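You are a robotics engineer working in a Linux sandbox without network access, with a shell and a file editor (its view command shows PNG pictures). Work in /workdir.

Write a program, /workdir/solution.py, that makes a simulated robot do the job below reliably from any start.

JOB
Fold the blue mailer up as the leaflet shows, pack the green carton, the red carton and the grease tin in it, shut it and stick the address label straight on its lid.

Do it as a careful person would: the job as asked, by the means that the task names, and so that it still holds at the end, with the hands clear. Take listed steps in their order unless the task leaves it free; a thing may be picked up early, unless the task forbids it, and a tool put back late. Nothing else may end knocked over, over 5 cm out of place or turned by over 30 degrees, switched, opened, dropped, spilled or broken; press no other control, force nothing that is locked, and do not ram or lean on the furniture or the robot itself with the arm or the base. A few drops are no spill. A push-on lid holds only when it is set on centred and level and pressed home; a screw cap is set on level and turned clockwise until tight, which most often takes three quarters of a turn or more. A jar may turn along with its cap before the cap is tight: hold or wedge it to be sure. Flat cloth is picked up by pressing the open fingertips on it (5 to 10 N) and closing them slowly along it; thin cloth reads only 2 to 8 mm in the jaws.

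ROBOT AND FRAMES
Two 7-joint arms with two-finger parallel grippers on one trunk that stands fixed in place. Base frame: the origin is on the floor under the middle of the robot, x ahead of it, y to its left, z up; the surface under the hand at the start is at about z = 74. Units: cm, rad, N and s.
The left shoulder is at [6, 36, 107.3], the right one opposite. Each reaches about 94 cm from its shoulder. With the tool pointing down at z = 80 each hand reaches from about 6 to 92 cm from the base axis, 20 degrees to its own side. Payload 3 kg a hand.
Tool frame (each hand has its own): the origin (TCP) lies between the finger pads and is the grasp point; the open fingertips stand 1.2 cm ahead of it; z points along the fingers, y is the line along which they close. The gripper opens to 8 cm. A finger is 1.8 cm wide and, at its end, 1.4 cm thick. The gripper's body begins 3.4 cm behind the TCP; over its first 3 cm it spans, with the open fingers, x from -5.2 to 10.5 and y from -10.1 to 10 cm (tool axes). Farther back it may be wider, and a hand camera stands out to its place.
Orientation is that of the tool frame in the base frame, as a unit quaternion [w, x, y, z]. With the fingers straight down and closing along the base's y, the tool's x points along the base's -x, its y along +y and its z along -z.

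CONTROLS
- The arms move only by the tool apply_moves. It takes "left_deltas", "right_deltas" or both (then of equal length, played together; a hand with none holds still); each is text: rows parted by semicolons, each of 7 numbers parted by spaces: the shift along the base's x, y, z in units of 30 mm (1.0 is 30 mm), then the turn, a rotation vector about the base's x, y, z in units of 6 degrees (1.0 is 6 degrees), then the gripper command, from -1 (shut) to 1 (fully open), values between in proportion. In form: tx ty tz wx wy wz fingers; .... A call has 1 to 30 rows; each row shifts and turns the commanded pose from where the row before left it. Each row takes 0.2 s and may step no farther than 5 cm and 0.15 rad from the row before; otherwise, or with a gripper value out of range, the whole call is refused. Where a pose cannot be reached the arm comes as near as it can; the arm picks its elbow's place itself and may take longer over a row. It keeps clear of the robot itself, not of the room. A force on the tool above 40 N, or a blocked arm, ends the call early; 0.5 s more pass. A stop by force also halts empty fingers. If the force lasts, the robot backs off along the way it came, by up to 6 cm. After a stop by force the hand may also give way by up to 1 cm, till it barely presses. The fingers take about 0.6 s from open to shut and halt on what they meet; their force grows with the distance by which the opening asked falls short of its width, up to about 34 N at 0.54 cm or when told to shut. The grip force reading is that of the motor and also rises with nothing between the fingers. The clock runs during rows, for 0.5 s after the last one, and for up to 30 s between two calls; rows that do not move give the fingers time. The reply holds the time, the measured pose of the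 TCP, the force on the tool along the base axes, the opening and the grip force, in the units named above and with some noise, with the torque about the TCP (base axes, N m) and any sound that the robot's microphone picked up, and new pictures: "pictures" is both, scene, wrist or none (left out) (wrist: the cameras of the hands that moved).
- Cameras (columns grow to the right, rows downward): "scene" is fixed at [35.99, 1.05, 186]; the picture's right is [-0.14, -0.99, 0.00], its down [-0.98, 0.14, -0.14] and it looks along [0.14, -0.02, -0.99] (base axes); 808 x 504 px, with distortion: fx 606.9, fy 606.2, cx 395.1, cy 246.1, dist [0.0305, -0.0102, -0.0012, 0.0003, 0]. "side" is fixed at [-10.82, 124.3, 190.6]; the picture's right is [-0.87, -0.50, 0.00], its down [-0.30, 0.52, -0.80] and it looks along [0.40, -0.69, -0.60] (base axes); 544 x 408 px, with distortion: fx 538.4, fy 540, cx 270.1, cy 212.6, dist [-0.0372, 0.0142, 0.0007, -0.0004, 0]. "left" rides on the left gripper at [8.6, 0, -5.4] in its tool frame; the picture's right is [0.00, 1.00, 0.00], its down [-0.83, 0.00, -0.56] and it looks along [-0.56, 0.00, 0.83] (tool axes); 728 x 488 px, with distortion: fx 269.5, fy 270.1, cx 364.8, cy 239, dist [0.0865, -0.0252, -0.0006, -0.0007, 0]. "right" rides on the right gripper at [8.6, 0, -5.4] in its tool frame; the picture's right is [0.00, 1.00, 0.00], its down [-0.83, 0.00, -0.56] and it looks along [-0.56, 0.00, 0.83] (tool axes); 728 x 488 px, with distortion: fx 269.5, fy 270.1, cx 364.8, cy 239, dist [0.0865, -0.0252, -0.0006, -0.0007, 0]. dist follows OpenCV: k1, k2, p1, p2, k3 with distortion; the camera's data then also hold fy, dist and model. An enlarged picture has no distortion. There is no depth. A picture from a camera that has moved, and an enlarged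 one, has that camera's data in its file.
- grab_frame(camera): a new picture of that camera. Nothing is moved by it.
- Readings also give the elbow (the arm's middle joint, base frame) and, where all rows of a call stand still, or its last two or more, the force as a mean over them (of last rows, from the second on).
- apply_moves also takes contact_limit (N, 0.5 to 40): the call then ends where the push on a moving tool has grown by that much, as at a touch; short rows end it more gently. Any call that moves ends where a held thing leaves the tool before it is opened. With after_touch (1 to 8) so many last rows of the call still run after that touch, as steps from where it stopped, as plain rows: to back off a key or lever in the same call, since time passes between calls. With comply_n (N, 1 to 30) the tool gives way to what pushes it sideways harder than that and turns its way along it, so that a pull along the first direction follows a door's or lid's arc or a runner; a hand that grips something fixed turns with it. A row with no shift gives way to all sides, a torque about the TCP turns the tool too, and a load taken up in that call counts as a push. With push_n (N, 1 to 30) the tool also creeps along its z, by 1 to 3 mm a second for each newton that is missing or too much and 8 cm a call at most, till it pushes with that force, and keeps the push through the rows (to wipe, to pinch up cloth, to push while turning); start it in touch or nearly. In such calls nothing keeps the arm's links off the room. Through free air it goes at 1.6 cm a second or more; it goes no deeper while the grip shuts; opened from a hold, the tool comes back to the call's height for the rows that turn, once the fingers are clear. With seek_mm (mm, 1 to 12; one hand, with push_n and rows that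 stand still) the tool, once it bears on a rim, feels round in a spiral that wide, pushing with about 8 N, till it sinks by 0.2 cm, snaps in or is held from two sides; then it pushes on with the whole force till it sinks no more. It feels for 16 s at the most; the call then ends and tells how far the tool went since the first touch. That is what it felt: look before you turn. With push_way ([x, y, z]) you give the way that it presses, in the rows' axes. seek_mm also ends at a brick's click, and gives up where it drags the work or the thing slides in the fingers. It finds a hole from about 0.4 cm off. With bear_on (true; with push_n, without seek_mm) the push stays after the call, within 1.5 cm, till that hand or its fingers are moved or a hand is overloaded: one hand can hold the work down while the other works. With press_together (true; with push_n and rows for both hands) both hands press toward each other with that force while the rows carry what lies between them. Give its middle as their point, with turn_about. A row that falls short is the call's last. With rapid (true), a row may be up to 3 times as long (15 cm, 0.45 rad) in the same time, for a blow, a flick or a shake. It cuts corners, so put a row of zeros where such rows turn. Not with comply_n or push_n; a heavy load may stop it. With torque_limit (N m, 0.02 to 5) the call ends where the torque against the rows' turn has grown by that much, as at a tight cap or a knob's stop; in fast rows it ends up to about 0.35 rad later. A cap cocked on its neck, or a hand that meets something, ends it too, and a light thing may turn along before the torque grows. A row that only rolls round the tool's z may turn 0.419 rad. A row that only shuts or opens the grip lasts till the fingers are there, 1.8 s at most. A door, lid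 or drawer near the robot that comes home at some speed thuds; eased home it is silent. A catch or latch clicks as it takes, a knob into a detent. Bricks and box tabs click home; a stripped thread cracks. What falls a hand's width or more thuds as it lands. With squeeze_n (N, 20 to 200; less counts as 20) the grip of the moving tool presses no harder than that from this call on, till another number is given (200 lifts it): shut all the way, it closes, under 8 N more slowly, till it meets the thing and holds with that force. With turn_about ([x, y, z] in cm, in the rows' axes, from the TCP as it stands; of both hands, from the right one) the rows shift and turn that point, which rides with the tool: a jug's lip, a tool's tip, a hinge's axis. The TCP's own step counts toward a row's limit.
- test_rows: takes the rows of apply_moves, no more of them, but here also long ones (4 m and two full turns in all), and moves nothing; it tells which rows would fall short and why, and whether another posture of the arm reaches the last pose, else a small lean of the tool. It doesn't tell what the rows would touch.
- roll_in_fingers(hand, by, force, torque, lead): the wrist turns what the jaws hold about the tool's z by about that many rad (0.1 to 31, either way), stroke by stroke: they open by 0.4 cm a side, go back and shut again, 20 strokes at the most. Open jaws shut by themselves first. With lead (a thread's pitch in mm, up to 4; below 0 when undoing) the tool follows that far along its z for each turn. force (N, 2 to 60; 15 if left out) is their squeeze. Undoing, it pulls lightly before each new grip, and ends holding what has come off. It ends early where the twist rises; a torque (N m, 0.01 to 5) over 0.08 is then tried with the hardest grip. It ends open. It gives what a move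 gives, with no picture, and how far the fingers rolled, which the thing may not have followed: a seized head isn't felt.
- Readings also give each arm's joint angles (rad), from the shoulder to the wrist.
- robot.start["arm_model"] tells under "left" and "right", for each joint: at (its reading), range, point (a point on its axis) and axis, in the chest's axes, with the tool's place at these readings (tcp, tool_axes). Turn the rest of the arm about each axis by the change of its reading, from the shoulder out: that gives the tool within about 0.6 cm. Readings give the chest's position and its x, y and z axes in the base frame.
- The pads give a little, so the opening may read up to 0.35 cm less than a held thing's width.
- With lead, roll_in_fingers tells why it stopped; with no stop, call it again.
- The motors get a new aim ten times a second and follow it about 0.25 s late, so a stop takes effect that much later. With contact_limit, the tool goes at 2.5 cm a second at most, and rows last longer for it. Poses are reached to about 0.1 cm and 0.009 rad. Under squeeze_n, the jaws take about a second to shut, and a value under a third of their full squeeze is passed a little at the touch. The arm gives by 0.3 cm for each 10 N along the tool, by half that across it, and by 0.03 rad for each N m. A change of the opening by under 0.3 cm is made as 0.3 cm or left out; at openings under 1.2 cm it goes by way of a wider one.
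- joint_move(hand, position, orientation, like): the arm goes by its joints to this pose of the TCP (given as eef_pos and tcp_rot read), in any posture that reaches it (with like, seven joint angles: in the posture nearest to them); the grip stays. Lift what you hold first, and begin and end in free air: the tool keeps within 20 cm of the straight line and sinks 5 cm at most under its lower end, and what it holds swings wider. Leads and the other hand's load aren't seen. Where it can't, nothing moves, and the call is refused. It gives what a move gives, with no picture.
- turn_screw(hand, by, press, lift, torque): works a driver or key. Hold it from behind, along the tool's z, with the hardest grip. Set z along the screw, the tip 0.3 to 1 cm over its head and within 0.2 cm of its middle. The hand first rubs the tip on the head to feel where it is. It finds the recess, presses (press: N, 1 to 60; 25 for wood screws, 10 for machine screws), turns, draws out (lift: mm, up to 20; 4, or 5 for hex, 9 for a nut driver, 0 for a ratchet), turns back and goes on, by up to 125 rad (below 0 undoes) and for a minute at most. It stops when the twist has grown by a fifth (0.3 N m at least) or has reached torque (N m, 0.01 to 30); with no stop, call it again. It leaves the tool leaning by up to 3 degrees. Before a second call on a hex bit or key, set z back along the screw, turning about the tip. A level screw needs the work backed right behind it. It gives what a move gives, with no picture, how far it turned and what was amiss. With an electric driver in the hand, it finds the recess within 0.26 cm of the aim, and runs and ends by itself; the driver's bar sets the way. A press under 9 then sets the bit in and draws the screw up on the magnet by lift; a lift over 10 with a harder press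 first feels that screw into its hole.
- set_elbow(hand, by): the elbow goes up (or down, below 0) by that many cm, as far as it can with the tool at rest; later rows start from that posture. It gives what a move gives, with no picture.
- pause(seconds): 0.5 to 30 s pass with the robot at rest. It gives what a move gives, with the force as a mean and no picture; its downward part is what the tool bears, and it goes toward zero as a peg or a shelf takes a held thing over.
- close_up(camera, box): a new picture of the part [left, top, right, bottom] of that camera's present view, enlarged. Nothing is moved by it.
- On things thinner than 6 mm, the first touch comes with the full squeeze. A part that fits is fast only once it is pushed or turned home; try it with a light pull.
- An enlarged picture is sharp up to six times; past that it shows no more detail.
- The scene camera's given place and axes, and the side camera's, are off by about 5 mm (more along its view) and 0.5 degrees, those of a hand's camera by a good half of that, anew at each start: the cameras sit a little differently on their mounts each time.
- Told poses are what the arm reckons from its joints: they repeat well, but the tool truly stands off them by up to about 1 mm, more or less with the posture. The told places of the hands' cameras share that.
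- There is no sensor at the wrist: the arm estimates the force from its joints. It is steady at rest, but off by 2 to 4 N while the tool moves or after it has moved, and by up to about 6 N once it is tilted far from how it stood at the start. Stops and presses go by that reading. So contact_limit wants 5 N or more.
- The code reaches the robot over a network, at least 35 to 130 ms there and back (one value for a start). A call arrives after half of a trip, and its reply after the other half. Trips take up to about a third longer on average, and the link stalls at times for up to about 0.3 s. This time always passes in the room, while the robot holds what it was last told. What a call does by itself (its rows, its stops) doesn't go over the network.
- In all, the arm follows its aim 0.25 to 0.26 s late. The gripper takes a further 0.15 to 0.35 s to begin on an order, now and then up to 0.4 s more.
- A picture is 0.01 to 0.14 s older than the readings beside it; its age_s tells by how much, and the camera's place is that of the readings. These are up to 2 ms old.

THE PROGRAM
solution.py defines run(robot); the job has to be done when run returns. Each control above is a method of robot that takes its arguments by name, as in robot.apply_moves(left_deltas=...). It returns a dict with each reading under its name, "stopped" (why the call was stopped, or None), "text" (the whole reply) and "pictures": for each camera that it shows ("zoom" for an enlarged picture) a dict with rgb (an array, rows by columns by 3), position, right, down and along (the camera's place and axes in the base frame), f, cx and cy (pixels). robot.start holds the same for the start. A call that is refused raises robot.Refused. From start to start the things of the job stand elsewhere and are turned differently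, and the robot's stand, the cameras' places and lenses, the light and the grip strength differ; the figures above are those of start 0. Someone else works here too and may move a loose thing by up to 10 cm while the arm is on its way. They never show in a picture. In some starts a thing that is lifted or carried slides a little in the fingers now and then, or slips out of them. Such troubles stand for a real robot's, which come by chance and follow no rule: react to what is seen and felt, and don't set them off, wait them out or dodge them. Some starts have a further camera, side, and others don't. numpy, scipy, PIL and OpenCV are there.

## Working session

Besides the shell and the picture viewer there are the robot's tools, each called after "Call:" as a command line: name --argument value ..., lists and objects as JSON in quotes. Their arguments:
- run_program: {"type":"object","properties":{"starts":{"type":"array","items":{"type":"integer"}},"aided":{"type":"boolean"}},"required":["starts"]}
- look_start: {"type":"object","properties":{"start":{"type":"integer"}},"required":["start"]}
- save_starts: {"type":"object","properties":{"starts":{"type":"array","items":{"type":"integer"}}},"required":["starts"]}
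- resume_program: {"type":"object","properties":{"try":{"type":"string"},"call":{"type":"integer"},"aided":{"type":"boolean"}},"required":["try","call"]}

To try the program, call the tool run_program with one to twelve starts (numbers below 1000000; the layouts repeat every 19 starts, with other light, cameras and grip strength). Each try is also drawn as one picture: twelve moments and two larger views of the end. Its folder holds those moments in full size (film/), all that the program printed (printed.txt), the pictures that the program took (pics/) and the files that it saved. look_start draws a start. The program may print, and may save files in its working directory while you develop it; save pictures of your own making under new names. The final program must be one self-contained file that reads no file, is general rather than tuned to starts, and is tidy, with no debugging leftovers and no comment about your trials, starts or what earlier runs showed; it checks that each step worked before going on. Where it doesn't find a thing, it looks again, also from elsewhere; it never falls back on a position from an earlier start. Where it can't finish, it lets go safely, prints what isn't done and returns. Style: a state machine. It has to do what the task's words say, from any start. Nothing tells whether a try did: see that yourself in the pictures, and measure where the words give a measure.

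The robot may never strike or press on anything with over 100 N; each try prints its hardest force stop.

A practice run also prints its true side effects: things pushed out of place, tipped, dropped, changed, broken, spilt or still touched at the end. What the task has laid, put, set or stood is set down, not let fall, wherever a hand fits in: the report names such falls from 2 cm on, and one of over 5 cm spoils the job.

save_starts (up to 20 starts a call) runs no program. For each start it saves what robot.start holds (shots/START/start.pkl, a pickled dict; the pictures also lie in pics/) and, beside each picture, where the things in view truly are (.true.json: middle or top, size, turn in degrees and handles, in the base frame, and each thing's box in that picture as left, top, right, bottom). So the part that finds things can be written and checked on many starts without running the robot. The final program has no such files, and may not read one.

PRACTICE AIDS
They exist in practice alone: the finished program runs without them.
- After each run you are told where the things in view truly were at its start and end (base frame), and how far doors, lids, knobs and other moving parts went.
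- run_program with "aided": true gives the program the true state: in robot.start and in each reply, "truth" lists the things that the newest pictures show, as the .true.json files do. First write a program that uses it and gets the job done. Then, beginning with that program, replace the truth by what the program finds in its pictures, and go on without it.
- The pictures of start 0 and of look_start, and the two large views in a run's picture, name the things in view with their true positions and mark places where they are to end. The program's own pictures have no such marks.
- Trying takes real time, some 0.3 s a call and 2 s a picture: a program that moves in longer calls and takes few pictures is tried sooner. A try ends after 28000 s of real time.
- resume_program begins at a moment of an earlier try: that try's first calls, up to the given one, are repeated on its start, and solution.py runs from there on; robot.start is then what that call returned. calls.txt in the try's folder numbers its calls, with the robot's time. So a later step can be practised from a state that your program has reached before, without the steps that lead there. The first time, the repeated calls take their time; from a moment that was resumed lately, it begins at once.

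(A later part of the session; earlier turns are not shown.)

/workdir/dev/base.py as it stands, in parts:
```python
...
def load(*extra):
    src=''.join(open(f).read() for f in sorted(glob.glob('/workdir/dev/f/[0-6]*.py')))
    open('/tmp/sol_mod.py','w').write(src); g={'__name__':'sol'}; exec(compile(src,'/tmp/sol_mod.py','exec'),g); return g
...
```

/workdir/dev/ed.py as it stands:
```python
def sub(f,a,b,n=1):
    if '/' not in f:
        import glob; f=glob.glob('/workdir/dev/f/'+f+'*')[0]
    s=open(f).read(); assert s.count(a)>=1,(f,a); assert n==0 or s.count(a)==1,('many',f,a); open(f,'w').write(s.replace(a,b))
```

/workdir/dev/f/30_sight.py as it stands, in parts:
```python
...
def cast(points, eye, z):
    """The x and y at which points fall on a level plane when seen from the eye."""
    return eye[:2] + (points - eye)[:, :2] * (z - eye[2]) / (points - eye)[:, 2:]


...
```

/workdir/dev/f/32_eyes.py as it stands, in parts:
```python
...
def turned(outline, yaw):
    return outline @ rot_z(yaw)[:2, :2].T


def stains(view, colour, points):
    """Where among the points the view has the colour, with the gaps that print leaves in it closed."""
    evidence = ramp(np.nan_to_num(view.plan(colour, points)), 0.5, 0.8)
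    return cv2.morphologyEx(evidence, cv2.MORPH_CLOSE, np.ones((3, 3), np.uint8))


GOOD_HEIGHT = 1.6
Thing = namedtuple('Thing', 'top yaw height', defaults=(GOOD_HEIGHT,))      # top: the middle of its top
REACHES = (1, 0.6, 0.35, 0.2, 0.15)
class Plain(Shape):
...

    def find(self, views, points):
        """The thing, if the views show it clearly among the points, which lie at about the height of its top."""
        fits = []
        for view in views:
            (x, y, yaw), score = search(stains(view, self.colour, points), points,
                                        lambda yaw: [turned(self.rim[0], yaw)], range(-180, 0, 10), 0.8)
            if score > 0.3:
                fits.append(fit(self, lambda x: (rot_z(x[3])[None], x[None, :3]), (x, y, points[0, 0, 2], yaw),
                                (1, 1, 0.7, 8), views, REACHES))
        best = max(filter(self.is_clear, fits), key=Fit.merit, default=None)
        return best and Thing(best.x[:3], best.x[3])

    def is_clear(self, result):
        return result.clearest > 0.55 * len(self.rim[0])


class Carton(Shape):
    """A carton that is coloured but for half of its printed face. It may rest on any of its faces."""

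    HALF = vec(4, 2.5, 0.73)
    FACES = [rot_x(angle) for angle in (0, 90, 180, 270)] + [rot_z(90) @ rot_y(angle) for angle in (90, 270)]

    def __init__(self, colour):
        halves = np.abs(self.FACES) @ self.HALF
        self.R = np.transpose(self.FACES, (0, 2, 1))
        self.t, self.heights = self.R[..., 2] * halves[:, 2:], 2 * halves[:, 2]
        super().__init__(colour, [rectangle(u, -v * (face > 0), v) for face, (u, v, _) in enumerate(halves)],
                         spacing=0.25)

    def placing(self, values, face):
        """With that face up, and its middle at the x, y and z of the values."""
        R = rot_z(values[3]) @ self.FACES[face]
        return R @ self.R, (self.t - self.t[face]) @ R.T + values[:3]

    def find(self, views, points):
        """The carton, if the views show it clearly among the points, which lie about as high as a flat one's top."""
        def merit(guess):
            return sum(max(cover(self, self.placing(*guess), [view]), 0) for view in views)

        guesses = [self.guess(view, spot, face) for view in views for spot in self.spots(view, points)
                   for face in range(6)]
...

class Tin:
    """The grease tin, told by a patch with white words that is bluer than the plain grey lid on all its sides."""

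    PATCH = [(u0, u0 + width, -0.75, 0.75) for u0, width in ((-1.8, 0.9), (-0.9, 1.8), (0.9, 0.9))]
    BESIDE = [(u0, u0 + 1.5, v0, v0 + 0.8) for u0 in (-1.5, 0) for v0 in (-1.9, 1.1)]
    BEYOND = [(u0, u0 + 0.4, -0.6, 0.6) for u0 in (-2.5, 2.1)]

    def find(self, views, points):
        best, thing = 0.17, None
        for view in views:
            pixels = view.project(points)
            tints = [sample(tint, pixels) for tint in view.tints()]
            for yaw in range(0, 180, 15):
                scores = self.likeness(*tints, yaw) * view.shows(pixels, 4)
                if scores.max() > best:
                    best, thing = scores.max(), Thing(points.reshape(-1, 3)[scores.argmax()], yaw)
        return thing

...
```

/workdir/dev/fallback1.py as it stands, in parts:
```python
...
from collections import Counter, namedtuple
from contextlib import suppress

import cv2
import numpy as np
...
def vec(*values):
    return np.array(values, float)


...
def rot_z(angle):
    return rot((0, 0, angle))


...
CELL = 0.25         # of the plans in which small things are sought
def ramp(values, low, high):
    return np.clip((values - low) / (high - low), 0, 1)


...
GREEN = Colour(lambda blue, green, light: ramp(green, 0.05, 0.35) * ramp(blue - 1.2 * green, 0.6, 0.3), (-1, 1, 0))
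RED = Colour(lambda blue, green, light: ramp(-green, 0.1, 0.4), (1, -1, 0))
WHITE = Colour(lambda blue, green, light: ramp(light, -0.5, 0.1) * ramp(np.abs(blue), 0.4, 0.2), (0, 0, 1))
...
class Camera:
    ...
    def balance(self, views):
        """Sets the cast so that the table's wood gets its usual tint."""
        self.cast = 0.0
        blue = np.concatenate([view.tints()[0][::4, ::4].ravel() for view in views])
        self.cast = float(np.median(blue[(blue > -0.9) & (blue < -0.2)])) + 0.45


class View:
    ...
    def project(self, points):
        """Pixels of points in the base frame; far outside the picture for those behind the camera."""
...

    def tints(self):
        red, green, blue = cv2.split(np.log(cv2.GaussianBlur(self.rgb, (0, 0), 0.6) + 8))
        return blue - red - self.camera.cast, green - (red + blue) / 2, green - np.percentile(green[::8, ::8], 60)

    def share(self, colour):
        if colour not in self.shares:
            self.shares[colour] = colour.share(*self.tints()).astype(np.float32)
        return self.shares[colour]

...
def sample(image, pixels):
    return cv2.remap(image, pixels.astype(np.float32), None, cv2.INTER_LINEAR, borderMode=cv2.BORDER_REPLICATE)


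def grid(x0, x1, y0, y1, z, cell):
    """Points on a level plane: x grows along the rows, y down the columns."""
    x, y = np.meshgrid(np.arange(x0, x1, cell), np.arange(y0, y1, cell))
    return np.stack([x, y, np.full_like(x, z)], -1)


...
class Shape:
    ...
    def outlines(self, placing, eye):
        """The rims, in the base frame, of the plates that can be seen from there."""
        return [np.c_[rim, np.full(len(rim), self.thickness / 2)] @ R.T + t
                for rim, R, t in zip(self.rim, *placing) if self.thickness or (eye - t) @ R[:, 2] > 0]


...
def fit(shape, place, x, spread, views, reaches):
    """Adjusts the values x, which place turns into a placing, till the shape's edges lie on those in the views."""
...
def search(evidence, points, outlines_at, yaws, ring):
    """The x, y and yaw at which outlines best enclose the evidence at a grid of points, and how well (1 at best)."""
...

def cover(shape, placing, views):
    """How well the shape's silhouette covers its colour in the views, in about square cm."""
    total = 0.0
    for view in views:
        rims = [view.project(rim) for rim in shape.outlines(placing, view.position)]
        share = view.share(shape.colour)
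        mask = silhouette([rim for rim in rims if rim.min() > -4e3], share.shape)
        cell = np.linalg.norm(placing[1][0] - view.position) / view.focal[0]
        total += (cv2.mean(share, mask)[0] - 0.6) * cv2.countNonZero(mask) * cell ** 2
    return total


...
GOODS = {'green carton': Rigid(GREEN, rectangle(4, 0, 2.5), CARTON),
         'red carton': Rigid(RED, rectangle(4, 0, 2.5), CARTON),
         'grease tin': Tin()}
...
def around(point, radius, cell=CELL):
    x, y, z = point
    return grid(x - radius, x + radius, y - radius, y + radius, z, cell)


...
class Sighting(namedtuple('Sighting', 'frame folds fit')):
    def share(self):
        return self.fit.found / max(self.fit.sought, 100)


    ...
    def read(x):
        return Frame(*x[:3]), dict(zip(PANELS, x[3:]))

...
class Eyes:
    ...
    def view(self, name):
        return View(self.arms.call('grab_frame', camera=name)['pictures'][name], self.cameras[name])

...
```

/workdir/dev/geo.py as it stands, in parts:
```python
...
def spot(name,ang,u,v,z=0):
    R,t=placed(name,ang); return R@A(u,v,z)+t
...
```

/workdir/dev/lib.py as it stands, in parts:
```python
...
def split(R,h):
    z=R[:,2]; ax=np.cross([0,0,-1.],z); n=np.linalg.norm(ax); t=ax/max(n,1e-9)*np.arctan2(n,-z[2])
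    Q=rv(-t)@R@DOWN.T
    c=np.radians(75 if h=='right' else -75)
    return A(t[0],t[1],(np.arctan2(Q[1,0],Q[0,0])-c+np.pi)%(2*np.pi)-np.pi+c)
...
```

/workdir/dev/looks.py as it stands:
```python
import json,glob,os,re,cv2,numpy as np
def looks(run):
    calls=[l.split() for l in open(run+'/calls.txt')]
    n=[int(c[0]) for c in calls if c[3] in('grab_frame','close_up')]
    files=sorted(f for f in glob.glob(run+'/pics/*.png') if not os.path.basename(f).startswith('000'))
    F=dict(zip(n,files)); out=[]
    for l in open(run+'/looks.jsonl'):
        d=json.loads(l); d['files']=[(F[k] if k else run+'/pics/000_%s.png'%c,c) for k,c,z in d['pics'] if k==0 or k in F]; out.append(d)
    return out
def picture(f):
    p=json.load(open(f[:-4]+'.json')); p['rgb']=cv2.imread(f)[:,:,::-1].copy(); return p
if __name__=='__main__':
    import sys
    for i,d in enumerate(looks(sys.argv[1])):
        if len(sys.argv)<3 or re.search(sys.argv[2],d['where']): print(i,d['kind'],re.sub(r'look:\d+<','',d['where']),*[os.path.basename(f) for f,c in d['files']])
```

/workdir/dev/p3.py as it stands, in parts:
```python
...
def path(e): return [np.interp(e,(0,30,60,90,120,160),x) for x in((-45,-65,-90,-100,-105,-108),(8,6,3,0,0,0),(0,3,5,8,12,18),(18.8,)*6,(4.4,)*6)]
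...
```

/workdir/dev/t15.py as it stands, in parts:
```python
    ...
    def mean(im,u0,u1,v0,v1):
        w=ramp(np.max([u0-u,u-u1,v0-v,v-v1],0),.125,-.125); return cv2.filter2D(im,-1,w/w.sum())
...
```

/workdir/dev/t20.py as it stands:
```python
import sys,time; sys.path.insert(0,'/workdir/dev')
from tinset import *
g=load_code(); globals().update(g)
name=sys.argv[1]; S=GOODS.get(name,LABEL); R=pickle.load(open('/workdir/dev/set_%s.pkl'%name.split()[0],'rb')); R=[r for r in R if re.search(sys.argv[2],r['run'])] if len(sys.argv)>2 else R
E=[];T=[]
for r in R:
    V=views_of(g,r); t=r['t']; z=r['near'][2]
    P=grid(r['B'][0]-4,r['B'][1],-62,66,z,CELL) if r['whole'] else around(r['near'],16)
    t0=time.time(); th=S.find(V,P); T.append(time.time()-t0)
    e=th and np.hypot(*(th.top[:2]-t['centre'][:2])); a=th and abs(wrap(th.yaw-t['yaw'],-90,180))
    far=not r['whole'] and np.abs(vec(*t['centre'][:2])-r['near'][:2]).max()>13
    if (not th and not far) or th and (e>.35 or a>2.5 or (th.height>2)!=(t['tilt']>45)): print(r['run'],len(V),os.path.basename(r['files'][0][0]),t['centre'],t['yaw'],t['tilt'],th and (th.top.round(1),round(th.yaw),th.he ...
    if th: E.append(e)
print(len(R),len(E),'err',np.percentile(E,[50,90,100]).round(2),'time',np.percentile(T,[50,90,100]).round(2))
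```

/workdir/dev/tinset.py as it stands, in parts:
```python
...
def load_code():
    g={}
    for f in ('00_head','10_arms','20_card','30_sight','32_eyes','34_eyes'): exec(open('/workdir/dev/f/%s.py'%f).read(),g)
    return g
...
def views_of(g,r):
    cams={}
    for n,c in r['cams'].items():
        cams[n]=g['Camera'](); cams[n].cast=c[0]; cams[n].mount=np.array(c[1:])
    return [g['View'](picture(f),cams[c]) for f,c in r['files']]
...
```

View /workdir/v/m1.png

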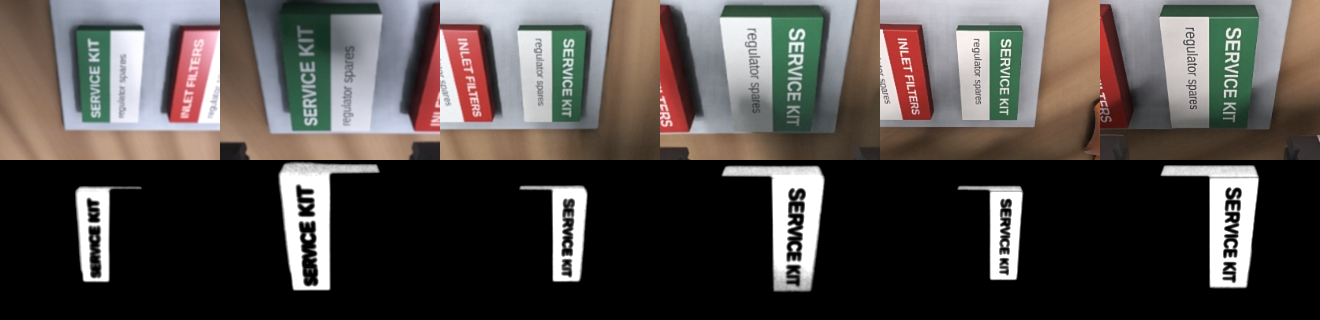

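```bash
cd /workdir; cat dev/ed.py; python3 - <<'E'
import sys; sys.path.insert(0,'/workdir/dev')
from ed import sub
sub('30','''def cover(shape, placing, views):
    """How well the shape's silhouette covers its colour in the views, in about square cm."""''','''def cover(shape, placing, views, least=0.6):
    """How much more than that least share of its colour the shape's silhouette covers, in about square cm."""''')
sub('30',"(cv2.mean(share, mask)[0] - 0.6)","(cv2.mean(share, mask)[0] - least)")
sub('30',"ramp(-green, 0.1, 0.4)","ramp(-green, 0.08, 0.3)")
s=open('/workdir/dev/f/32_eyes.py').read()
a=s.index('''    def find(self, views, points):
        """The carton'''); b=s.index('class Tin')
s=s[:a]+'''    def find(self, views, points):
        """The carton, if the views show it clearly among the points, which lie about as high as a flat one's top."""
        spots = [(view, spot) for view in views for spot in self.spots(view, points)]
        best, thing = 0.0, None
        for face in range(6) if spots else ():
            values = max((self.guess(*spot, face) for spot in spots), key=lambda x: self.likeness(x, face, views))
            result = self.fitted(values, face, views)
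            if face == 0:                                       # the sides tell where the white half lies
                other = result.x + (*turned(vec(0, self.HALF[1]), result.x[3]), 0, 180)
                values = max(result.x, other, key=lambda x: cover(self, self.placing(x, 0), views, 0))
                result = self.fitted(values, face, views)
            merit = result.merit() + 20 * self.likeness(result.x, face, views) + 50 * (face == 0)
            if result.clearest > 45 and merit > best:
                best, thing = merit, Thing(result.x[:3], result.x[3], self.heights[face])
        return thing

    def spots(self, view, points):
        """The middles of the two largest stains that may be the carton."""
        _, _, stats, middles = cv2.connectedComponentsWithStats(np.uint8(stains(view, self.colour, points) > 0.5))
        areas = stats[:, cv2.CC_STAT_AREA] * CELL ** 2
        likely = [index for index in np.argsort(-areas) if 4 < areas[index] < 150]
        return [points[int(row), int(column)] for column, row in middles[likely[:2]]]

    def guess(self, view, spot, face):
        def outlines_at(yaw):
            rims = self.outlines(self.placing(vec(*spot[:2], top, yaw), face), view.position)
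            return [cast(rim, view.position, spot[2]) - spot[:2] for rim in rims]

        top, points = spot[2] - GOOD_HEIGHT + self.heights[face], around(spot, 12)
        (x, y, yaw), _ = search(stains(view, self.colour, points), points, outlines_at, range(-180, 180, 12), 0.8)
        return vec(x, y, top, yaw)

    def fitted(self, values, face, views):
        return fit(self, lambda x: self.placing(x, face), values, (1, 1, 0.5, 8), views, REACHES)

    def likeness(self, values, face, views):
        return sum(max(cover(self, self.placing(values, face), [view]), 0) for view in views)


'''+s[b:]
open('/workdir/dev/f/32_eyes.py','w').write(s)
E
(python3 dev/t20.py 'green carton' > /tmp/g.txt) & python3 dev/t20.py 'red carton' > /tmp/r.txt; wait; cut -c1-170 /tmp/g.txt /tmp/r.txt
```

```text
def sub(f,a,b,n=1):
    if '/' not in f:
        import glob; f=glob.glob('/workdir/dev/f/'+f+'*')[0]
    s=open(f).read(); assert s.count(a)>=1,(f,a); assert n==0 or s.count(a)==1,('many',f,a); open(f,'w').write(s.replace(a,b))
104_start33 3 202_zoom.png [53.8, 49.3, 75.6] -32.0 0 (array([54. , 49.5, 79.8]), -32, np.float64(5.0))
105_start22 2 212_zoom.png [50.4, 41.0, 75.6] -81.0 0 (array([50.4, 40.6, 76.1]), -82, np.float64(1.46))
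105_start22 2 215_zoom.png [50.4, 41.0, 75.6] -81.0 0 (array([50.4, 40.7, 76.3]), -82, np.float64(1.46))
105_start35 3 202_zoom.png [65.5, 34.0, 75.6] -110.0 0 (array([68. , 33.1, 76.3]), 69, np.float64(1.46))
105_start35 2 206_zoom.png [65.5, 34.0, 75.6] -110.0 0 (array([68. , 33.4, 76. ]), 69, np.float64(1.46))
110_start20 3 230_zoom.png [56.5, -3.0, 75.1] -1.0 0 (array([56.5, -2.1, 79.6]), -1, np.float64(5.0))
110_start35 3 202_zoom.png [65.5, 34.0, 75.6] -110.0 0 (array([68. , 33.1, 76.3]), 69, np.float64(1.46))
110_start35 2 206_zoom.png [65.5, 34.0, 75.6] -110.0 0 (array([68. , 33.4, 76.1]), 69, np.float64(1.46))
120_start43 3 239_zoom.png [51.8, 42.3, 75.6] 82.0 0 None
120_start43 5 244_scene.png [51.8, 42.3, 75.6] 82.0 0 (array([51.6, 42.6, 76.2]), 81, np.float64(1.46))
120_start46 3 233_zoom.png [57.7, -2.9, 75.1] 179.0 0 (array([57.1, -5.3, 77.4]), -2, np.float64(1.46))
120_start52 3 207_zoom.png [53.8, 49.3, 75.6] -32.0 0 None
120_start56 3 255_zoom.png [57.6, -4.5, 75.1] 1.0 0 (array([57.4, -4.8, 76.7]), 1, np.float64(1.46))
154 151 err [0.13 0.27 2.67] time [0.65 0.83 1.42]
096_start29 3 334_zoom.png [58.5, 3.0, 75.1] 0.0 0 (array([58.4,  5.4, 76.2]), -180, np.float64(1.46))
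104_start29 3 256_zoom.png [58.7, 2.9, 75.1] 1.0 0 (array([58.6,  3.5, 78.4]), 1, np.float64(5.0))
104_start33 3 259_zoom.png [58.6, 3.0, 75.1] 0.0 0 (array([58.5,  5.5, 76.5]), 180, np.float64(1.46))
105_start19 3 285_zoom.png [57.5, 2.7, 75.1] 0.0 0 (array([57.3,  5.2, 76.1]), -180, np.float64(1.46))
105_start25 3 248_zoom.png [57.7, 3.0, 75.1] 1.0 0 (array([57.5,  5.4, 76.7]), -179, np.float64(1.46))
105_start26 3 249_zoom.png [66.3, 42.6, 75.6] 79.0 0 (array([66. , 42.3, 76.9]), 79, np.float64(1.46))
105_start36 3 249_zoom.png [57.7, 2.8, 75.1] 0.0 0 (array([57.7,  5.4, 76.1]), 180, np.float64(1.46))
105_start37 3 255_zoom.png [57.9, 1.3, 75.1] 0.0 0 (array([57.9,  3.8, 76.3]), -183, np.float64(1.46))
110_start19 3 272_zoom.png [57.5, 2.9, 75.1] 1.0 0 (array([57.3,  5.3, 76.4]), 180, np.float64(1.46))
110_start25 3 265_zoom.png [57.8, 3.0, 75.1] 1.0 0 (array([57.7,  5.3, 76.5]), -179, np.float64(1.46))
120_start46 3 236_zoom.png [58.3, 46.2, 75.6] -177.0 0 (array([58.2, 45.6, 76.6]), -178, np.float64(1.46))
120_start47 3 272_zoom.png [57.8, 2.7, 75.1] 0.0 0 (array([57.6,  5.2, 76.3]), 180, np.float64(1.46))
120_start48 3 268_zoom.png [57.8, 3.0, 75.1] 0.0 0 (array([57.8,  5.4, 77.2]), -180, np.float64(1.46))
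120_start52 3 245_zoom.png [49.6, 42.7, 75.6] -32.0 0 None
120_start52 3 279_zoom.png [57.7, 2.9, 75.1] 0.0 0 (array([57.6,  5.5, 76.3]), 180, np.float64(1.46))
120_start55 3 260_zoom.png [57.6, 3.0, 75.1] -1.0 0 (array([57.5,  5.5, 76.2]), 179, np.float64(1.46))
120_start56 3 285_zoom.png [57.6, 1.3, 75.1] 0.0 0 (array([57.4,  3.6, 76. ]), -179, np.float64(1.46))
147 146 err [0.09 0.5  2.63] time [0.67 1.01 1.64]
```

```bash
cd /workdir; cat > dev/t24.py <<'E'
import sys,time; sys.path.insert(0,'/workdir/dev')
from tinset import *
g=load_code(); globals().update(g); np.set_printoptions(precision=2,suppress=True)
R=pickle.load(open('/workdir/dev/set_green.pkl','rb')); rows=[]; S=GOODS['green carton']
for run,pic in (('105_start35','206'),('105_start35','202'),('104_start33','202')):
  for r in [r for r in R if r['run']==run and pic in r['files'][0][0]]:
    V=views_of(g,r); P=around(r['near'],16); spots=[(v,s) for v in V for s in S.spots(v,P)]
    x=max((S.guess(*s,0) for s in spots),key=lambda x:S.likeness(x,0,V)); res=S.fitted(x,0,V); o=res.x+(*turned(vec(0,2.5),res.x[3]),0,180)
    print(run,r['t']['centre'],x,res.x,o,[vec(*[cover(S,S.placing(y,0),[v],0) for v in V]) for y in (res.x,o)])
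    for f in range(6):
        x=max((S.guess(*s,f) for s in spots),key=lambda x:S.likeness(x,f,V)); q=S.fitted(x,f,V); print('  ',f,q.x,q[1:],S.likeness(q.x,f,V))
    c=vec(*r['t']['centre'])+(0,0,.8); v=max(V,key=lambda v:cover(S,S.placing(res.x,0),[v]))
    x,y=v.project(c).astype(int); H,W=v.rgb.shape[:2]; h=int(7*v.focal[0]/np.linalg.norm(c-v.position)); x=np.clip(x,h,W-h); y=np.clip(y,h,H-h)
    a=cv2.resize(v.rgb[y-h:y+h,x-h:x+h],(420,420),interpolation=cv2.INTER_CUBIC).clip(0,255).astype('uint8').copy()
    for xx,col in ((res.x,(255,255,0)),(o,(255,0,255))):
        for rim in S.outlines(S.placing(xx,0),v.position): cv2.polylines(a,[np.int32((v.project(rim)-(x-h,y-h)+.5)*210/h)],True,col,1)
    rows.append(a)
cv2.imwrite('/workdir/v/m1.png',np.hstack(rows)[:,:,::-1])
E
python3 dev/t24.py
```

```text
105_start35 [65.5, 34.0, 75.6] [67.96 33.4  76.3  72.  ] [67.96 33.42 76.13 69.47] [ 65.62  34.29  76.13 249.47] [array([ 0.  , 14.97]), array([ 0.  , 14.84])]
   0 [67.96 33.42 76.13 69.47] (np.int64(84), 224, np.int64(84)) 0.9659076494293659
   1 [66.15 32.86 79.91 74.  ] (np.int64(37), 228, np.int64(37)) 0
   2 [67.95 33.43 76.08 68.82] (np.int64(53), 226, np.int64(53)) 0
   3 [  66.15   32.86   79.91 -106.  ] (np.int64(37), 228, np.int64(37)) 0
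   4 [65.2  30.84 83.31 69.58] (np.int64(55), 225, np.int64(55)) 0
   5 [65.22 30.88 83.18 72.38] (np.int64(63), 233, np.int64(63)) 0
105_start35 [65.5, 34.0, 75.6] [68.12 33.12 76.26 72.  ] [67.99 33.1  76.33 69.33] [ 65.65  33.98  76.33 249.33] [array([18.46, 26.12,  0.07]), array([18.96, 25.36,  0.1 ])]
   0 [67.99 33.1  76.33 69.33] (np.int64(131), 318, np.int64(84)) 3.162028809946435
   1 [66.65 33.63 80.13 69.96] (np.int64(98), 330, np.int64(51)) 3.0751817039490916
   2 [66.76 33.55 76.19 48.36] (np.int64(24), 325, np.int64(12)) 0
   3 [  66.65   33.63   80.13 -110.04] (np.int64(98), 362, np.int64(51)) 3.075181703949166
   4 [  65.91   32.38   82.81 -105.87] (np.int64(55), 297, np.int64(43)) 2.5141128265703703
   5 [65.91 32.38 82.81 74.13] (np.int64(55), 329, np.int64(43)) 2.5141128265703463
104_start33 [53.8, 49.3, 75.6] [ 55.12  51.62  76.26 144.  ] [ 55.26  51.68  76.21 142.2 ] [ 53.73  49.71  76.21 322.2 ] [array([19.74,  0.  ,  2.64]), array([18.76,  0.  ,  2.73])]
   0 [ 55.26  51.68  76.21 142.2 ] (np.int64(43), 219, np.int64(43)) 1.2651008234822472
   1 [ 54.04  49.52  79.76 -32.44] (np.int64(79), 211, np.int64(79)) 3.841455693054461
   2 [ 53.69  49.41  76.19 147.74] (np.int64(55), 219, np.int64(55)) 0.0
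   3 [ 54.01  49.52  79.76 -32.49] (np.int64(48), 221, np.int64(48)) 0.0
   4 [ 54.83  47.55  82.68 -32.83] (np.int64(35), 221, np.int64(35)) 0.0
   5 [ 54.83  47.55  82.68 147.17] (np.int64(35), 221, np.int64(35)) 0.0
```

View /workdir/v/m1.png

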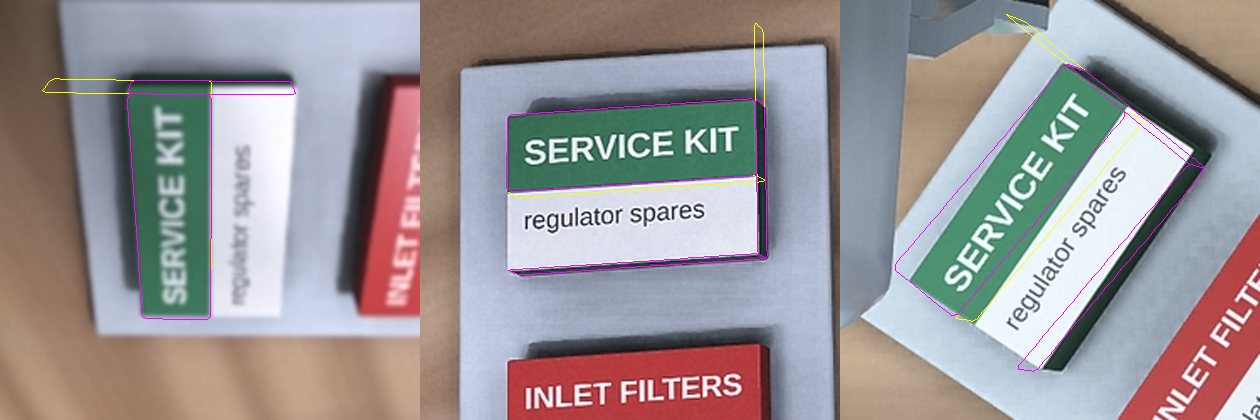

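```bash
cd /workdir; python3 - <<'E'
import sys; sys.path.insert(0,'/workdir/dev')
from ed import sub
sub('30','''def cover(shape, placing, views, least=0.6):
    """How much more than that least share of its colour the shape's silhouette covers, in about square cm."""''','''def cover(shape, placing, views):
    """How well the shape's silhouette covers its colour in the views, in about square cm."""''')
sub('30',"(cv2.mean(share, mask)[0] - least)","(cv2.mean(share, mask)[0] - 0.6)")
s=open('/workdir/dev/f/32_eyes.py').read()
a=s.index('''    def find(self, views, points):
        """The carton'''); b=s.index('class Tin')
s=s[:a]+'''    def find(self, views, points):
        """The carton, if the views show it clearly among the points, which lie about as high as a flat one's top."""
        spots = [(view, spot) for view in views for spot in self.spots(view, points)]
        best, thing = 0.0, None
        for face in range(6) if spots else ():
            values = max((self.guess(*spot, face) for spot in spots), key=lambda x: self.likeness(x, face, views))
            result = fit(self, lambda x: self.placing(x, face), values, (1, 1, 0.5, 8), views, REACHES)
            merit = result.merit() + 20 * self.likeness(result.x, face, views) + 50 * (face == 0)
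            if result.clearest > 45 and merit > best:
                best, thing = merit, Thing(result.x[:3], result.x[3], self.heights[face])
        return thing

    def spots(self, view, points):
        """The middles of the two largest stains that may be the carton."""
        _, _, stats, middles = cv2.connectedComponentsWithStats(np.uint8(stains(view, self.colour, points) > 0.5))
        areas = stats[:, cv2.CC_STAT_AREA] * CELL ** 2
        likely = [index for index in np.argsort(-areas) if 4 < areas[index] < 150]
        return [points[int(row), int(column)] for column, row in middles[likely[:2]]]

    def guess(self, view, spot, face):
        """The values that best explain the stain at that spot, with that face up."""
        def outlines_at(yaw):
            rims = self.outlines(self.placing(vec(*spot[:2], top, yaw), face), view.position)
            return [cast(rim, view.position, spot[2]) - spot[:2] for rim in (rims if face else rims[:1])]

        def whiteness(values):
            pixels = view.project(grid(-3.5, 3.5, -2.2, -0.3, 0, CELL) @ rot_z(values[3]).T + values[:3])
            blue, _, light = (sample(tint, pixels) for tint in view.tints)
            return np.median(light - 1.5 * np.abs(blue))

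        top, points = spot[2] - GOOD_HEIGHT + self.heights[face], around(spot, 12)
        (x, y, yaw), _ = search(stains(view, self.colour, points), points, outlines_at, range(-180, 180, 10), 0.8)
        values = vec(x, y, top, yaw)
        return values if face else max(values, values + (*turned(vec(0, 2.5), yaw), 0, 180), key=whiteness)

    def likeness(self, values, face, views):
        return sum(max(cover(self, self.placing(values, face), [view]), 0) for view in views)


'''+s[b:]
s=s.replace("view.tints()]","view.tints]")
open('/workdir/dev/f/32_eyes.py','w').write(s)
sub('30',"""        self.cast = 0.0
        blue = np.concatenate([view.tints()[0][::4, ::4].ravel() for view in views])
""","""        blue = np.concatenate([view.raw_tints[0][::4, ::4].ravel() for view in views])
""")
sub('30',"""    def tints(self):
        red, green, blue = cv2.split(np.log(cv2.GaussianBlur(self.rgb, (0, 0), 0.6) + 8))
        return blue - red - self.camera.cast, green - (red + blue) / 2, green - np.percentile(green[::8, ::8], 60)
""","""    @cached_property
    def raw_tints(self):
        red, green, blue = cv2.split(np.log(cv2.GaussianBlur(self.rgb, (0, 0), 0.6) + 8))
        return blue - red, green - (red + blue) / 2, green - np.percentile(green[::8, ::8], 60)

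    @property
    def tints(self):
        blue, green, light = self.raw_tints
        return blue - self.camera.cast, green, light
""")
sub('30',"colour.share(*self.tints())","colour.share(*self.tints)")
sub('00',"from contextlib import suppress\n","from contextlib import suppress\nfrom functools import cached_property\n")
E
grep -n 'tints' dev/f/[0-9]*.py | cut -c1-140; (python3 dev/t20.py 'green carton' > /tmp/g.txt) & python3 dev/t20.py 'red carton' > /tmp/r.txt; wait; cut -c1-170 /tmp/g.txt /tmp/r.txt
```

```text
dev/f/30_sight.py:28:        blue = np.concatenate([view.raw_tints[0][::4, ::4].ravel() for view in views])
dev/f/30_sight.py:65:    def raw_tints(self):
dev/f/30_sight.py:70:    def tints(self):
dev/f/30_sight.py:71:        blue, green, light = self.raw_tints
dev/f/30_sight.py:76:            self.shares[colour] = colour.share(*self.tints).astype(np.float32)
dev/f/32_eyes.py:104:            blue, _, light = (sample(tint, pixels) for tint in view.tints)
dev/f/32_eyes.py:127:            tints = [sample(tint, pixels) for tint in view.tints]
dev/f/32_eyes.py:129:                scores = self.likeness(*tints, yaw) * view.shows(pixels, 4)
105_start22 2 212_zoom.png [50.4, 41.0, 75.6] -81.0 0 (array([50.4, 40.6, 76.2]), 279, np.float64(1.46))
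105_start22 2 215_zoom.png [50.4, 41.0, 75.6] -81.0 0 (array([50.5, 40.6, 76.3]), -81, np.float64(1.46))
120_start43 3 239_zoom.png [51.8, 42.3, 75.6] 82.0 0 None
120_start52 3 207_zoom.png [53.8, 49.3, 75.6] -32.0 0 None
120_start52 5 211_scene.png [53.8, 49.3, 75.6] -32.0 0 (array([55.1, 51.5, 76.4]), 148, np.float64(1.46))
120_start56 3 255_zoom.png [57.6, -4.5, 75.1] 1.0 0 (array([57.4, -4.8, 76.6]), 1, np.float64(1.46))
154 151 err [0.12 0.26 2.54] time [0.7  0.87 1.63]
096_start23 3 266_zoom.png [58.6, 2.8, 75.1] 180.0 0 (array([58.7,  0.3, 75.9]), 0, np.float64(1.46))
105_start35 3 259_zoom.png [57.7, 2.8, 75.1] 180.0 0 (array([57.7,  0.3, 76. ]), -1, np.float64(1.46))
120_start46 3 236_zoom.png [58.3, 46.2, 75.6] -177.0 0 None
120_start50 2 231_zoom.png [57.5, 26.5, 75.6] 96.0 0 (array([54.9, 26.2, 76.5]), 276, np.float64(1.46))
120_start52 3 245_zoom.png [49.6, 42.7, 75.6] -32.0 0 None
147 145 err [0.1  0.18 2.6 ] time [0.75 1.13 1.8 ]
```

```bash
cd /workdir; python3 - <<'E'
import sys; sys.path.insert(0,'/workdir/dev')
from ed import sub
sub('32','''        def whiteness(values):
            pixels = view.project(grid(-3.5, 3.5, -2.2, -0.3, 0, CELL) @ rot_z(values[3]).T + values[:3])
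            blue, _, light = (sample(tint, pixels) for tint in view.tints)
            return np.median(light - 1.5 * np.abs(blue))

''','')
sub('32','''        values = vec(x, y, top, yaw)
        return values if face else max(values, values + (*turned(vec(0, 2.5), yaw), 0, 180), key=whiteness)
''','''        return vec(x, y, top, yaw)

    def right_way_round(self, values, views):
        """Of the two ways in which a face-up carton may have its coloured half there, the one with a white half."""
        def whiteness(x, view):
            pixels = view.project(grid(-3.5, 3.5, -2.2, -0.3, 0, CELL) @ rot_z(x[3]).T + x[:3])
            blue, _, light = (sample(tint, pixels) for tint in view.tints)
            return np.median(light - 1.5 * np.abs(blue))

        other = values + (*turned(vec(0, self.HALF[1]), values[3]), 0, 180)
        votes = [(whiteness(values, view) - whiteness(other, view))
                 * max(self.likeness(x, 0, [view]) for x in (values, other)) for view in views]
        return values if sum(votes) > 0 else other
''')
sub('32','''            result = fit(self, lambda x: self.placing(x, face), values, (1, 1, 0.5, 8), views, REACHES)
''','''            values = values if face else self.right_way_round(values, views)
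            result = fit(self, lambda x: self.placing(x, face), values, (1, 1, 0.5, 8), views, REACHES)
''')
E
(python3 dev/t20.py 'green carton' > /tmp/g.txt) & python3 dev/t20.py 'red carton' > /tmp/r.txt; wait; cut -c1-170 /tmp/g.txt /tmp/r.txt
```

```text
096_start23 2 217_zoom.png [48.9, 30.4, 75.6] 96.0 0 (array([46.4, 30.1, 76.4]), 276, np.float64(1.46))
096_start31 3 203_zoom.png [49.8, 25.7, 75.6] 96.0 0 (array([47.4, 25.4, 76.8]), 276, np.float64(1.46))
105_start21 2 190_zoom.png [51.4, 27.6, 75.6] 86.0 0 (array([48.9, 27.7, 76.4]), 266, np.float64(1.46))
105_start22 2 212_zoom.png [50.4, 41.0, 75.6] -81.0 0 (array([50.4, 40.6, 76.2]), 279, np.float64(1.46))
105_start22 2 215_zoom.png [50.4, 41.0, 75.6] -81.0 0 (array([50.5, 40.6, 76.3]), -81, np.float64(1.46))
110_start21 2 221_zoom.png [51.4, 27.6, 75.6] 86.0 0 (array([48.9, 27.6, 76.2]), 265, np.float64(1.46))
120_start43 3 239_zoom.png [51.8, 42.3, 75.6] 82.0 0 None
120_start50 3 193_zoom.png [49.8, 25.7, 75.6] 96.0 0 (array([47.2, 25.5, 76.6]), 276, np.float64(1.46))
120_start56 3 255_zoom.png [57.6, -4.5, 75.1] 1.0 0 (array([57.4, -4.8, 76.6]), 1, np.float64(1.46))
154 152 err [0.13 0.27 2.61] time [0.73 0.92 1.72]
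120_start46 3 236_zoom.png [58.3, 46.2, 75.6] -177.0 0 None
120_start46 5 241_scene.png [58.3, 46.2, 75.6] -177.0 0 (array([59.8, 42.6, 79.6]), 3, np.float64(5.0))
120_start52 3 245_zoom.png [49.6, 42.7, 75.6] -32.0 0 None
147 145 err [0.1  0.17 3.89] time [0.78 1.19 1.92]
```

```bash
cd /workdir; cat > dev/t24.py <<'E'
import sys,time; sys.path.insert(0,'/workdir/dev')
from tinset import *
g=load_code(); globals().update(g); np.set_printoptions(precision=2,suppress=True)
rows=[]
for n,run,pic in (('green','096_start23','217'),('green','096_start31','203'),('green','105_start21','190'),('red','120_start50','231'),('red','120_start46','241')):
  R=pickle.load(open('/workdir/dev/set_%s.pkl'%n,'rb')); S=GOODS[n+' carton']
  for r in [r for r in R if r['run']==run and pic in r['files'][0][0]]:
    V=views_of(g,r); c=vec(*r['t']['centre'])+(0,0,.8); x0=vec(*c,r['t']['yaw']); o=x0+(*turned(vec(0,2.5),x0[3]),0,180); col=[]
    for v in sorted(V,key=lambda v:-cover(S,S.placing(x0,0),[v]))[:2]:
        W=[[np.median(sample(t,v.project(grid(-3.5,3.5,-2.2,-.3,0,CELL)@rot_z(x[3]).T+x[:3]))) for t in v.tints] for x in (x0,o)]
        print(run,vec(*W[0]),vec(*W[1]),round(S.likeness(x0,0,[v]),1))
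        P=around((0,0,0),7,14/250)@rot_z(x0[3]).T+c; col.append(sample(v.rgb,v.project(P))[::-1].astype('uint8')[:250,:250])
    rows.append(np.vstack(col))
cv2.imwrite('/workdir/v/m1.png',np.hstack(rows)[:,:,::-1])
E
python3 dev/t24.py
```

```text
096_start23 [-0.02 -0.01  0.34] [-0.03 -0.01 -0.13] 2.2
096_start23 [ 0.01 -0.02  0.01] [ 0.06 -0.03  0.02] 1.3
096_start31 [-0.05  0.01  0.52] [-0.15  0.    0.15] 0
096_start31 [-0.05 -0.    0.4 ] [ 0.05 -0.    0.23] 0
105_start21 [-0.02 -0.    0.26] [ 0.02 -0.   -0.24] 2.3
105_start21 [ 0.09 -0.01 -0.65] [ 0.11 -0.01  0.09] 0
120_start50 [-0.02 -0.    0.3 ] [ 0.05 -0.01  0.03] 4.1
120_start50 [ 0.07  0.01 -1.07] [0.06 0.   0.02] 1.4
120_start46 [0.04 0.   0.53] [-0.03 -0.03 -0.1 ] 9.0
120_start46 [0.04 0.   0.41] [0.04 0.   0.41] 0.0
```

View /workdir/v/m1.png

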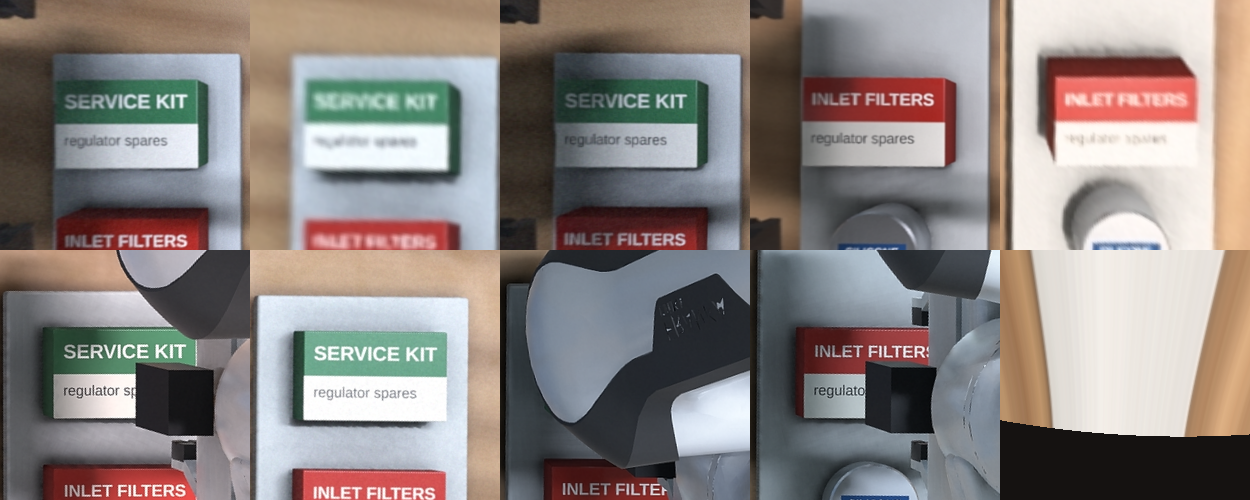

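```bash
cd /workdir; python3 - <<'E'
import sys; sys.path.insert(0,'/workdir/dev')
from ed import sub
sub('30','''def cover(shape, placing, views):
    """How well the shape's silhouette covers its colour in the views, in about square cm."""''','''def cover(shape, placing, views, least=0.6):
    """How much more than that least share of its colour the shape's silhouette covers, in about square cm."""''')
sub('30',"(cv2.mean(share, mask)[0] - 0.6)","(cv2.mean(share, mask)[0] - least)")
sub('32',"[view]), 0) for view in views)","[view], 0.4), 0) for view in views)")
sub('32',"return np.median(light - 1.5 * np.abs(blue))","return np.percentile(light - 1.5 * np.abs(blue), 70)")
sub('32',"votes = [(whiteness(values, view) - whiteness(other, view))\n","votes = [np.clip(whiteness(values, view) - whiteness(other, view), -0.2, 0.2)\n")
sub('32',"np.ones((3, 3), np.uint8))\n\n\nGOOD","np.ones((5, 5), np.uint8))\n\n\nGOOD")
E
(python3 dev/t20.py 'green carton' > /tmp/g.txt; python3 dev/t20.py 'address label' >> /tmp/g.txt ) & python3 dev/t20.py 'red carton' > /tmp/r.txt; wait; cut -c1-170 /tmp/g.txt /tmp/r.txt
```

```text
105_start22 2 212_zoom.png [50.4, 41.0, 75.6] -81.0 0 (array([50.4, 40.6, 76.2]), 279, np.float64(1.46))
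105_start22 2 215_zoom.png [50.4, 41.0, 75.6] -81.0 0 (array([50.5, 40.6, 76.3]), -81, np.float64(1.46))
120_start43 3 239_zoom.png [51.8, 42.3, 75.6] 82.0 0 None
120_start46 3 207_zoom.png [58.7, 38.4, 75.6] -177.0 0 (array([58.7, 35.8, 76.3]), 3, np.float64(1.46))
120_start56 3 255_zoom.png [57.6, -4.5, 75.1] 1.0 0 (array([57.4, -4.8, 76.6]), 1, np.float64(1.46))
154 152 err [0.12 0.26 2.58] time [0.72 0.94 1.63]
096_start31 3 371_zoom.png [56.4, -44.8, 81.5] -79.0 0 None
099_start20 3 376_right.png [39.4, -39.8, 81.5] -73.0 0 None
099_start20 2 396_right.png [39.4, -39.8, 81.5] -73.0 0 None
103_start20 3 377_right.png [39.4, -39.8, 81.5] -73.0 0 None
105_start37 3 367_zoom.png [58.6, -43.3, 81.5] -100.0 0 None
106_start25 3 418_right.png [63.2, -23.8, 81.5] -121.0 0 None
106_start25 2 422_left.png [63.2, -23.8, 81.5] -121.0 0 (array([ 63.3, -23.3,  81.1]), -121, 1.6)
107_start25 3 419_right.png [63.2, -23.8, 81.5] -121.0 0 None
107_start25 2 423_left.png [63.2, -23.8, 81.5] -121.0 0 (array([ 63.3, -23.3,  81.1]), -121, 1.6)
109_start25 3 419_right.png [63.2, -23.8, 81.5] -121.0 0 None
109_start25 2 423_left.png [63.2, -23.8, 81.5] -121.0 0 (array([ 63.3, -23.3,  81.1]), -121, 1.6)
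120_start55 5 454_scene.png [72.5, -39.0, 74.4] -102.0 4 (array([ 71.9, -36.2,  81.3]), -99, 1.6)
120_start55 2 462_zoom.png [72.5, -39.0, 74.4] -102.0 4 None
120_start55 2 484_zoom.png [72.5, -39.0, 74.4] -102.0 4 None
120_start56 3 403_zoom.png [58.6, -43.2, 81.5] -100.0 0 None
247 233 err [0.11 0.2  2.9 ] time [0.17 1.19 1.33]
096_start31 3 260_zoom.png [58.6, 0.0, 75.1] 180.0 0 (array([58.6, -2.6, 76.3]), 0, np.float64(1.46))
104_start29 3 256_zoom.png [58.7, 2.9, 75.1] 1.0 0 (array([58.6,  3.5, 78.4]), 1, np.float64(5.0))
104_start34 3 272_zoom.png [58.6, 2.4, 75.1] 180.0 0 (array([58.5, -0.2, 75.9]), 0, np.float64(1.46))
110_start35 3 262_zoom.png [57.8, 2.7, 75.1] 180.0 0 (array([57.8,  0.2, 75.8]), -1, np.float64(1.46))
120_start43 3 304_zoom.png [57.9, 3.3, 75.1] -179.0 0 (array([58. ,  0.8, 76. ]), 1, np.float64(1.46))
120_start46 3 236_zoom.png [58.3, 46.2, 75.6] -177.0 0 None
120_start52 3 245_zoom.png [49.6, 42.7, 75.6] -32.0 0 None
147 145 err [0.1  0.19 2.63] time [0.78 1.19 2.2 ]
```

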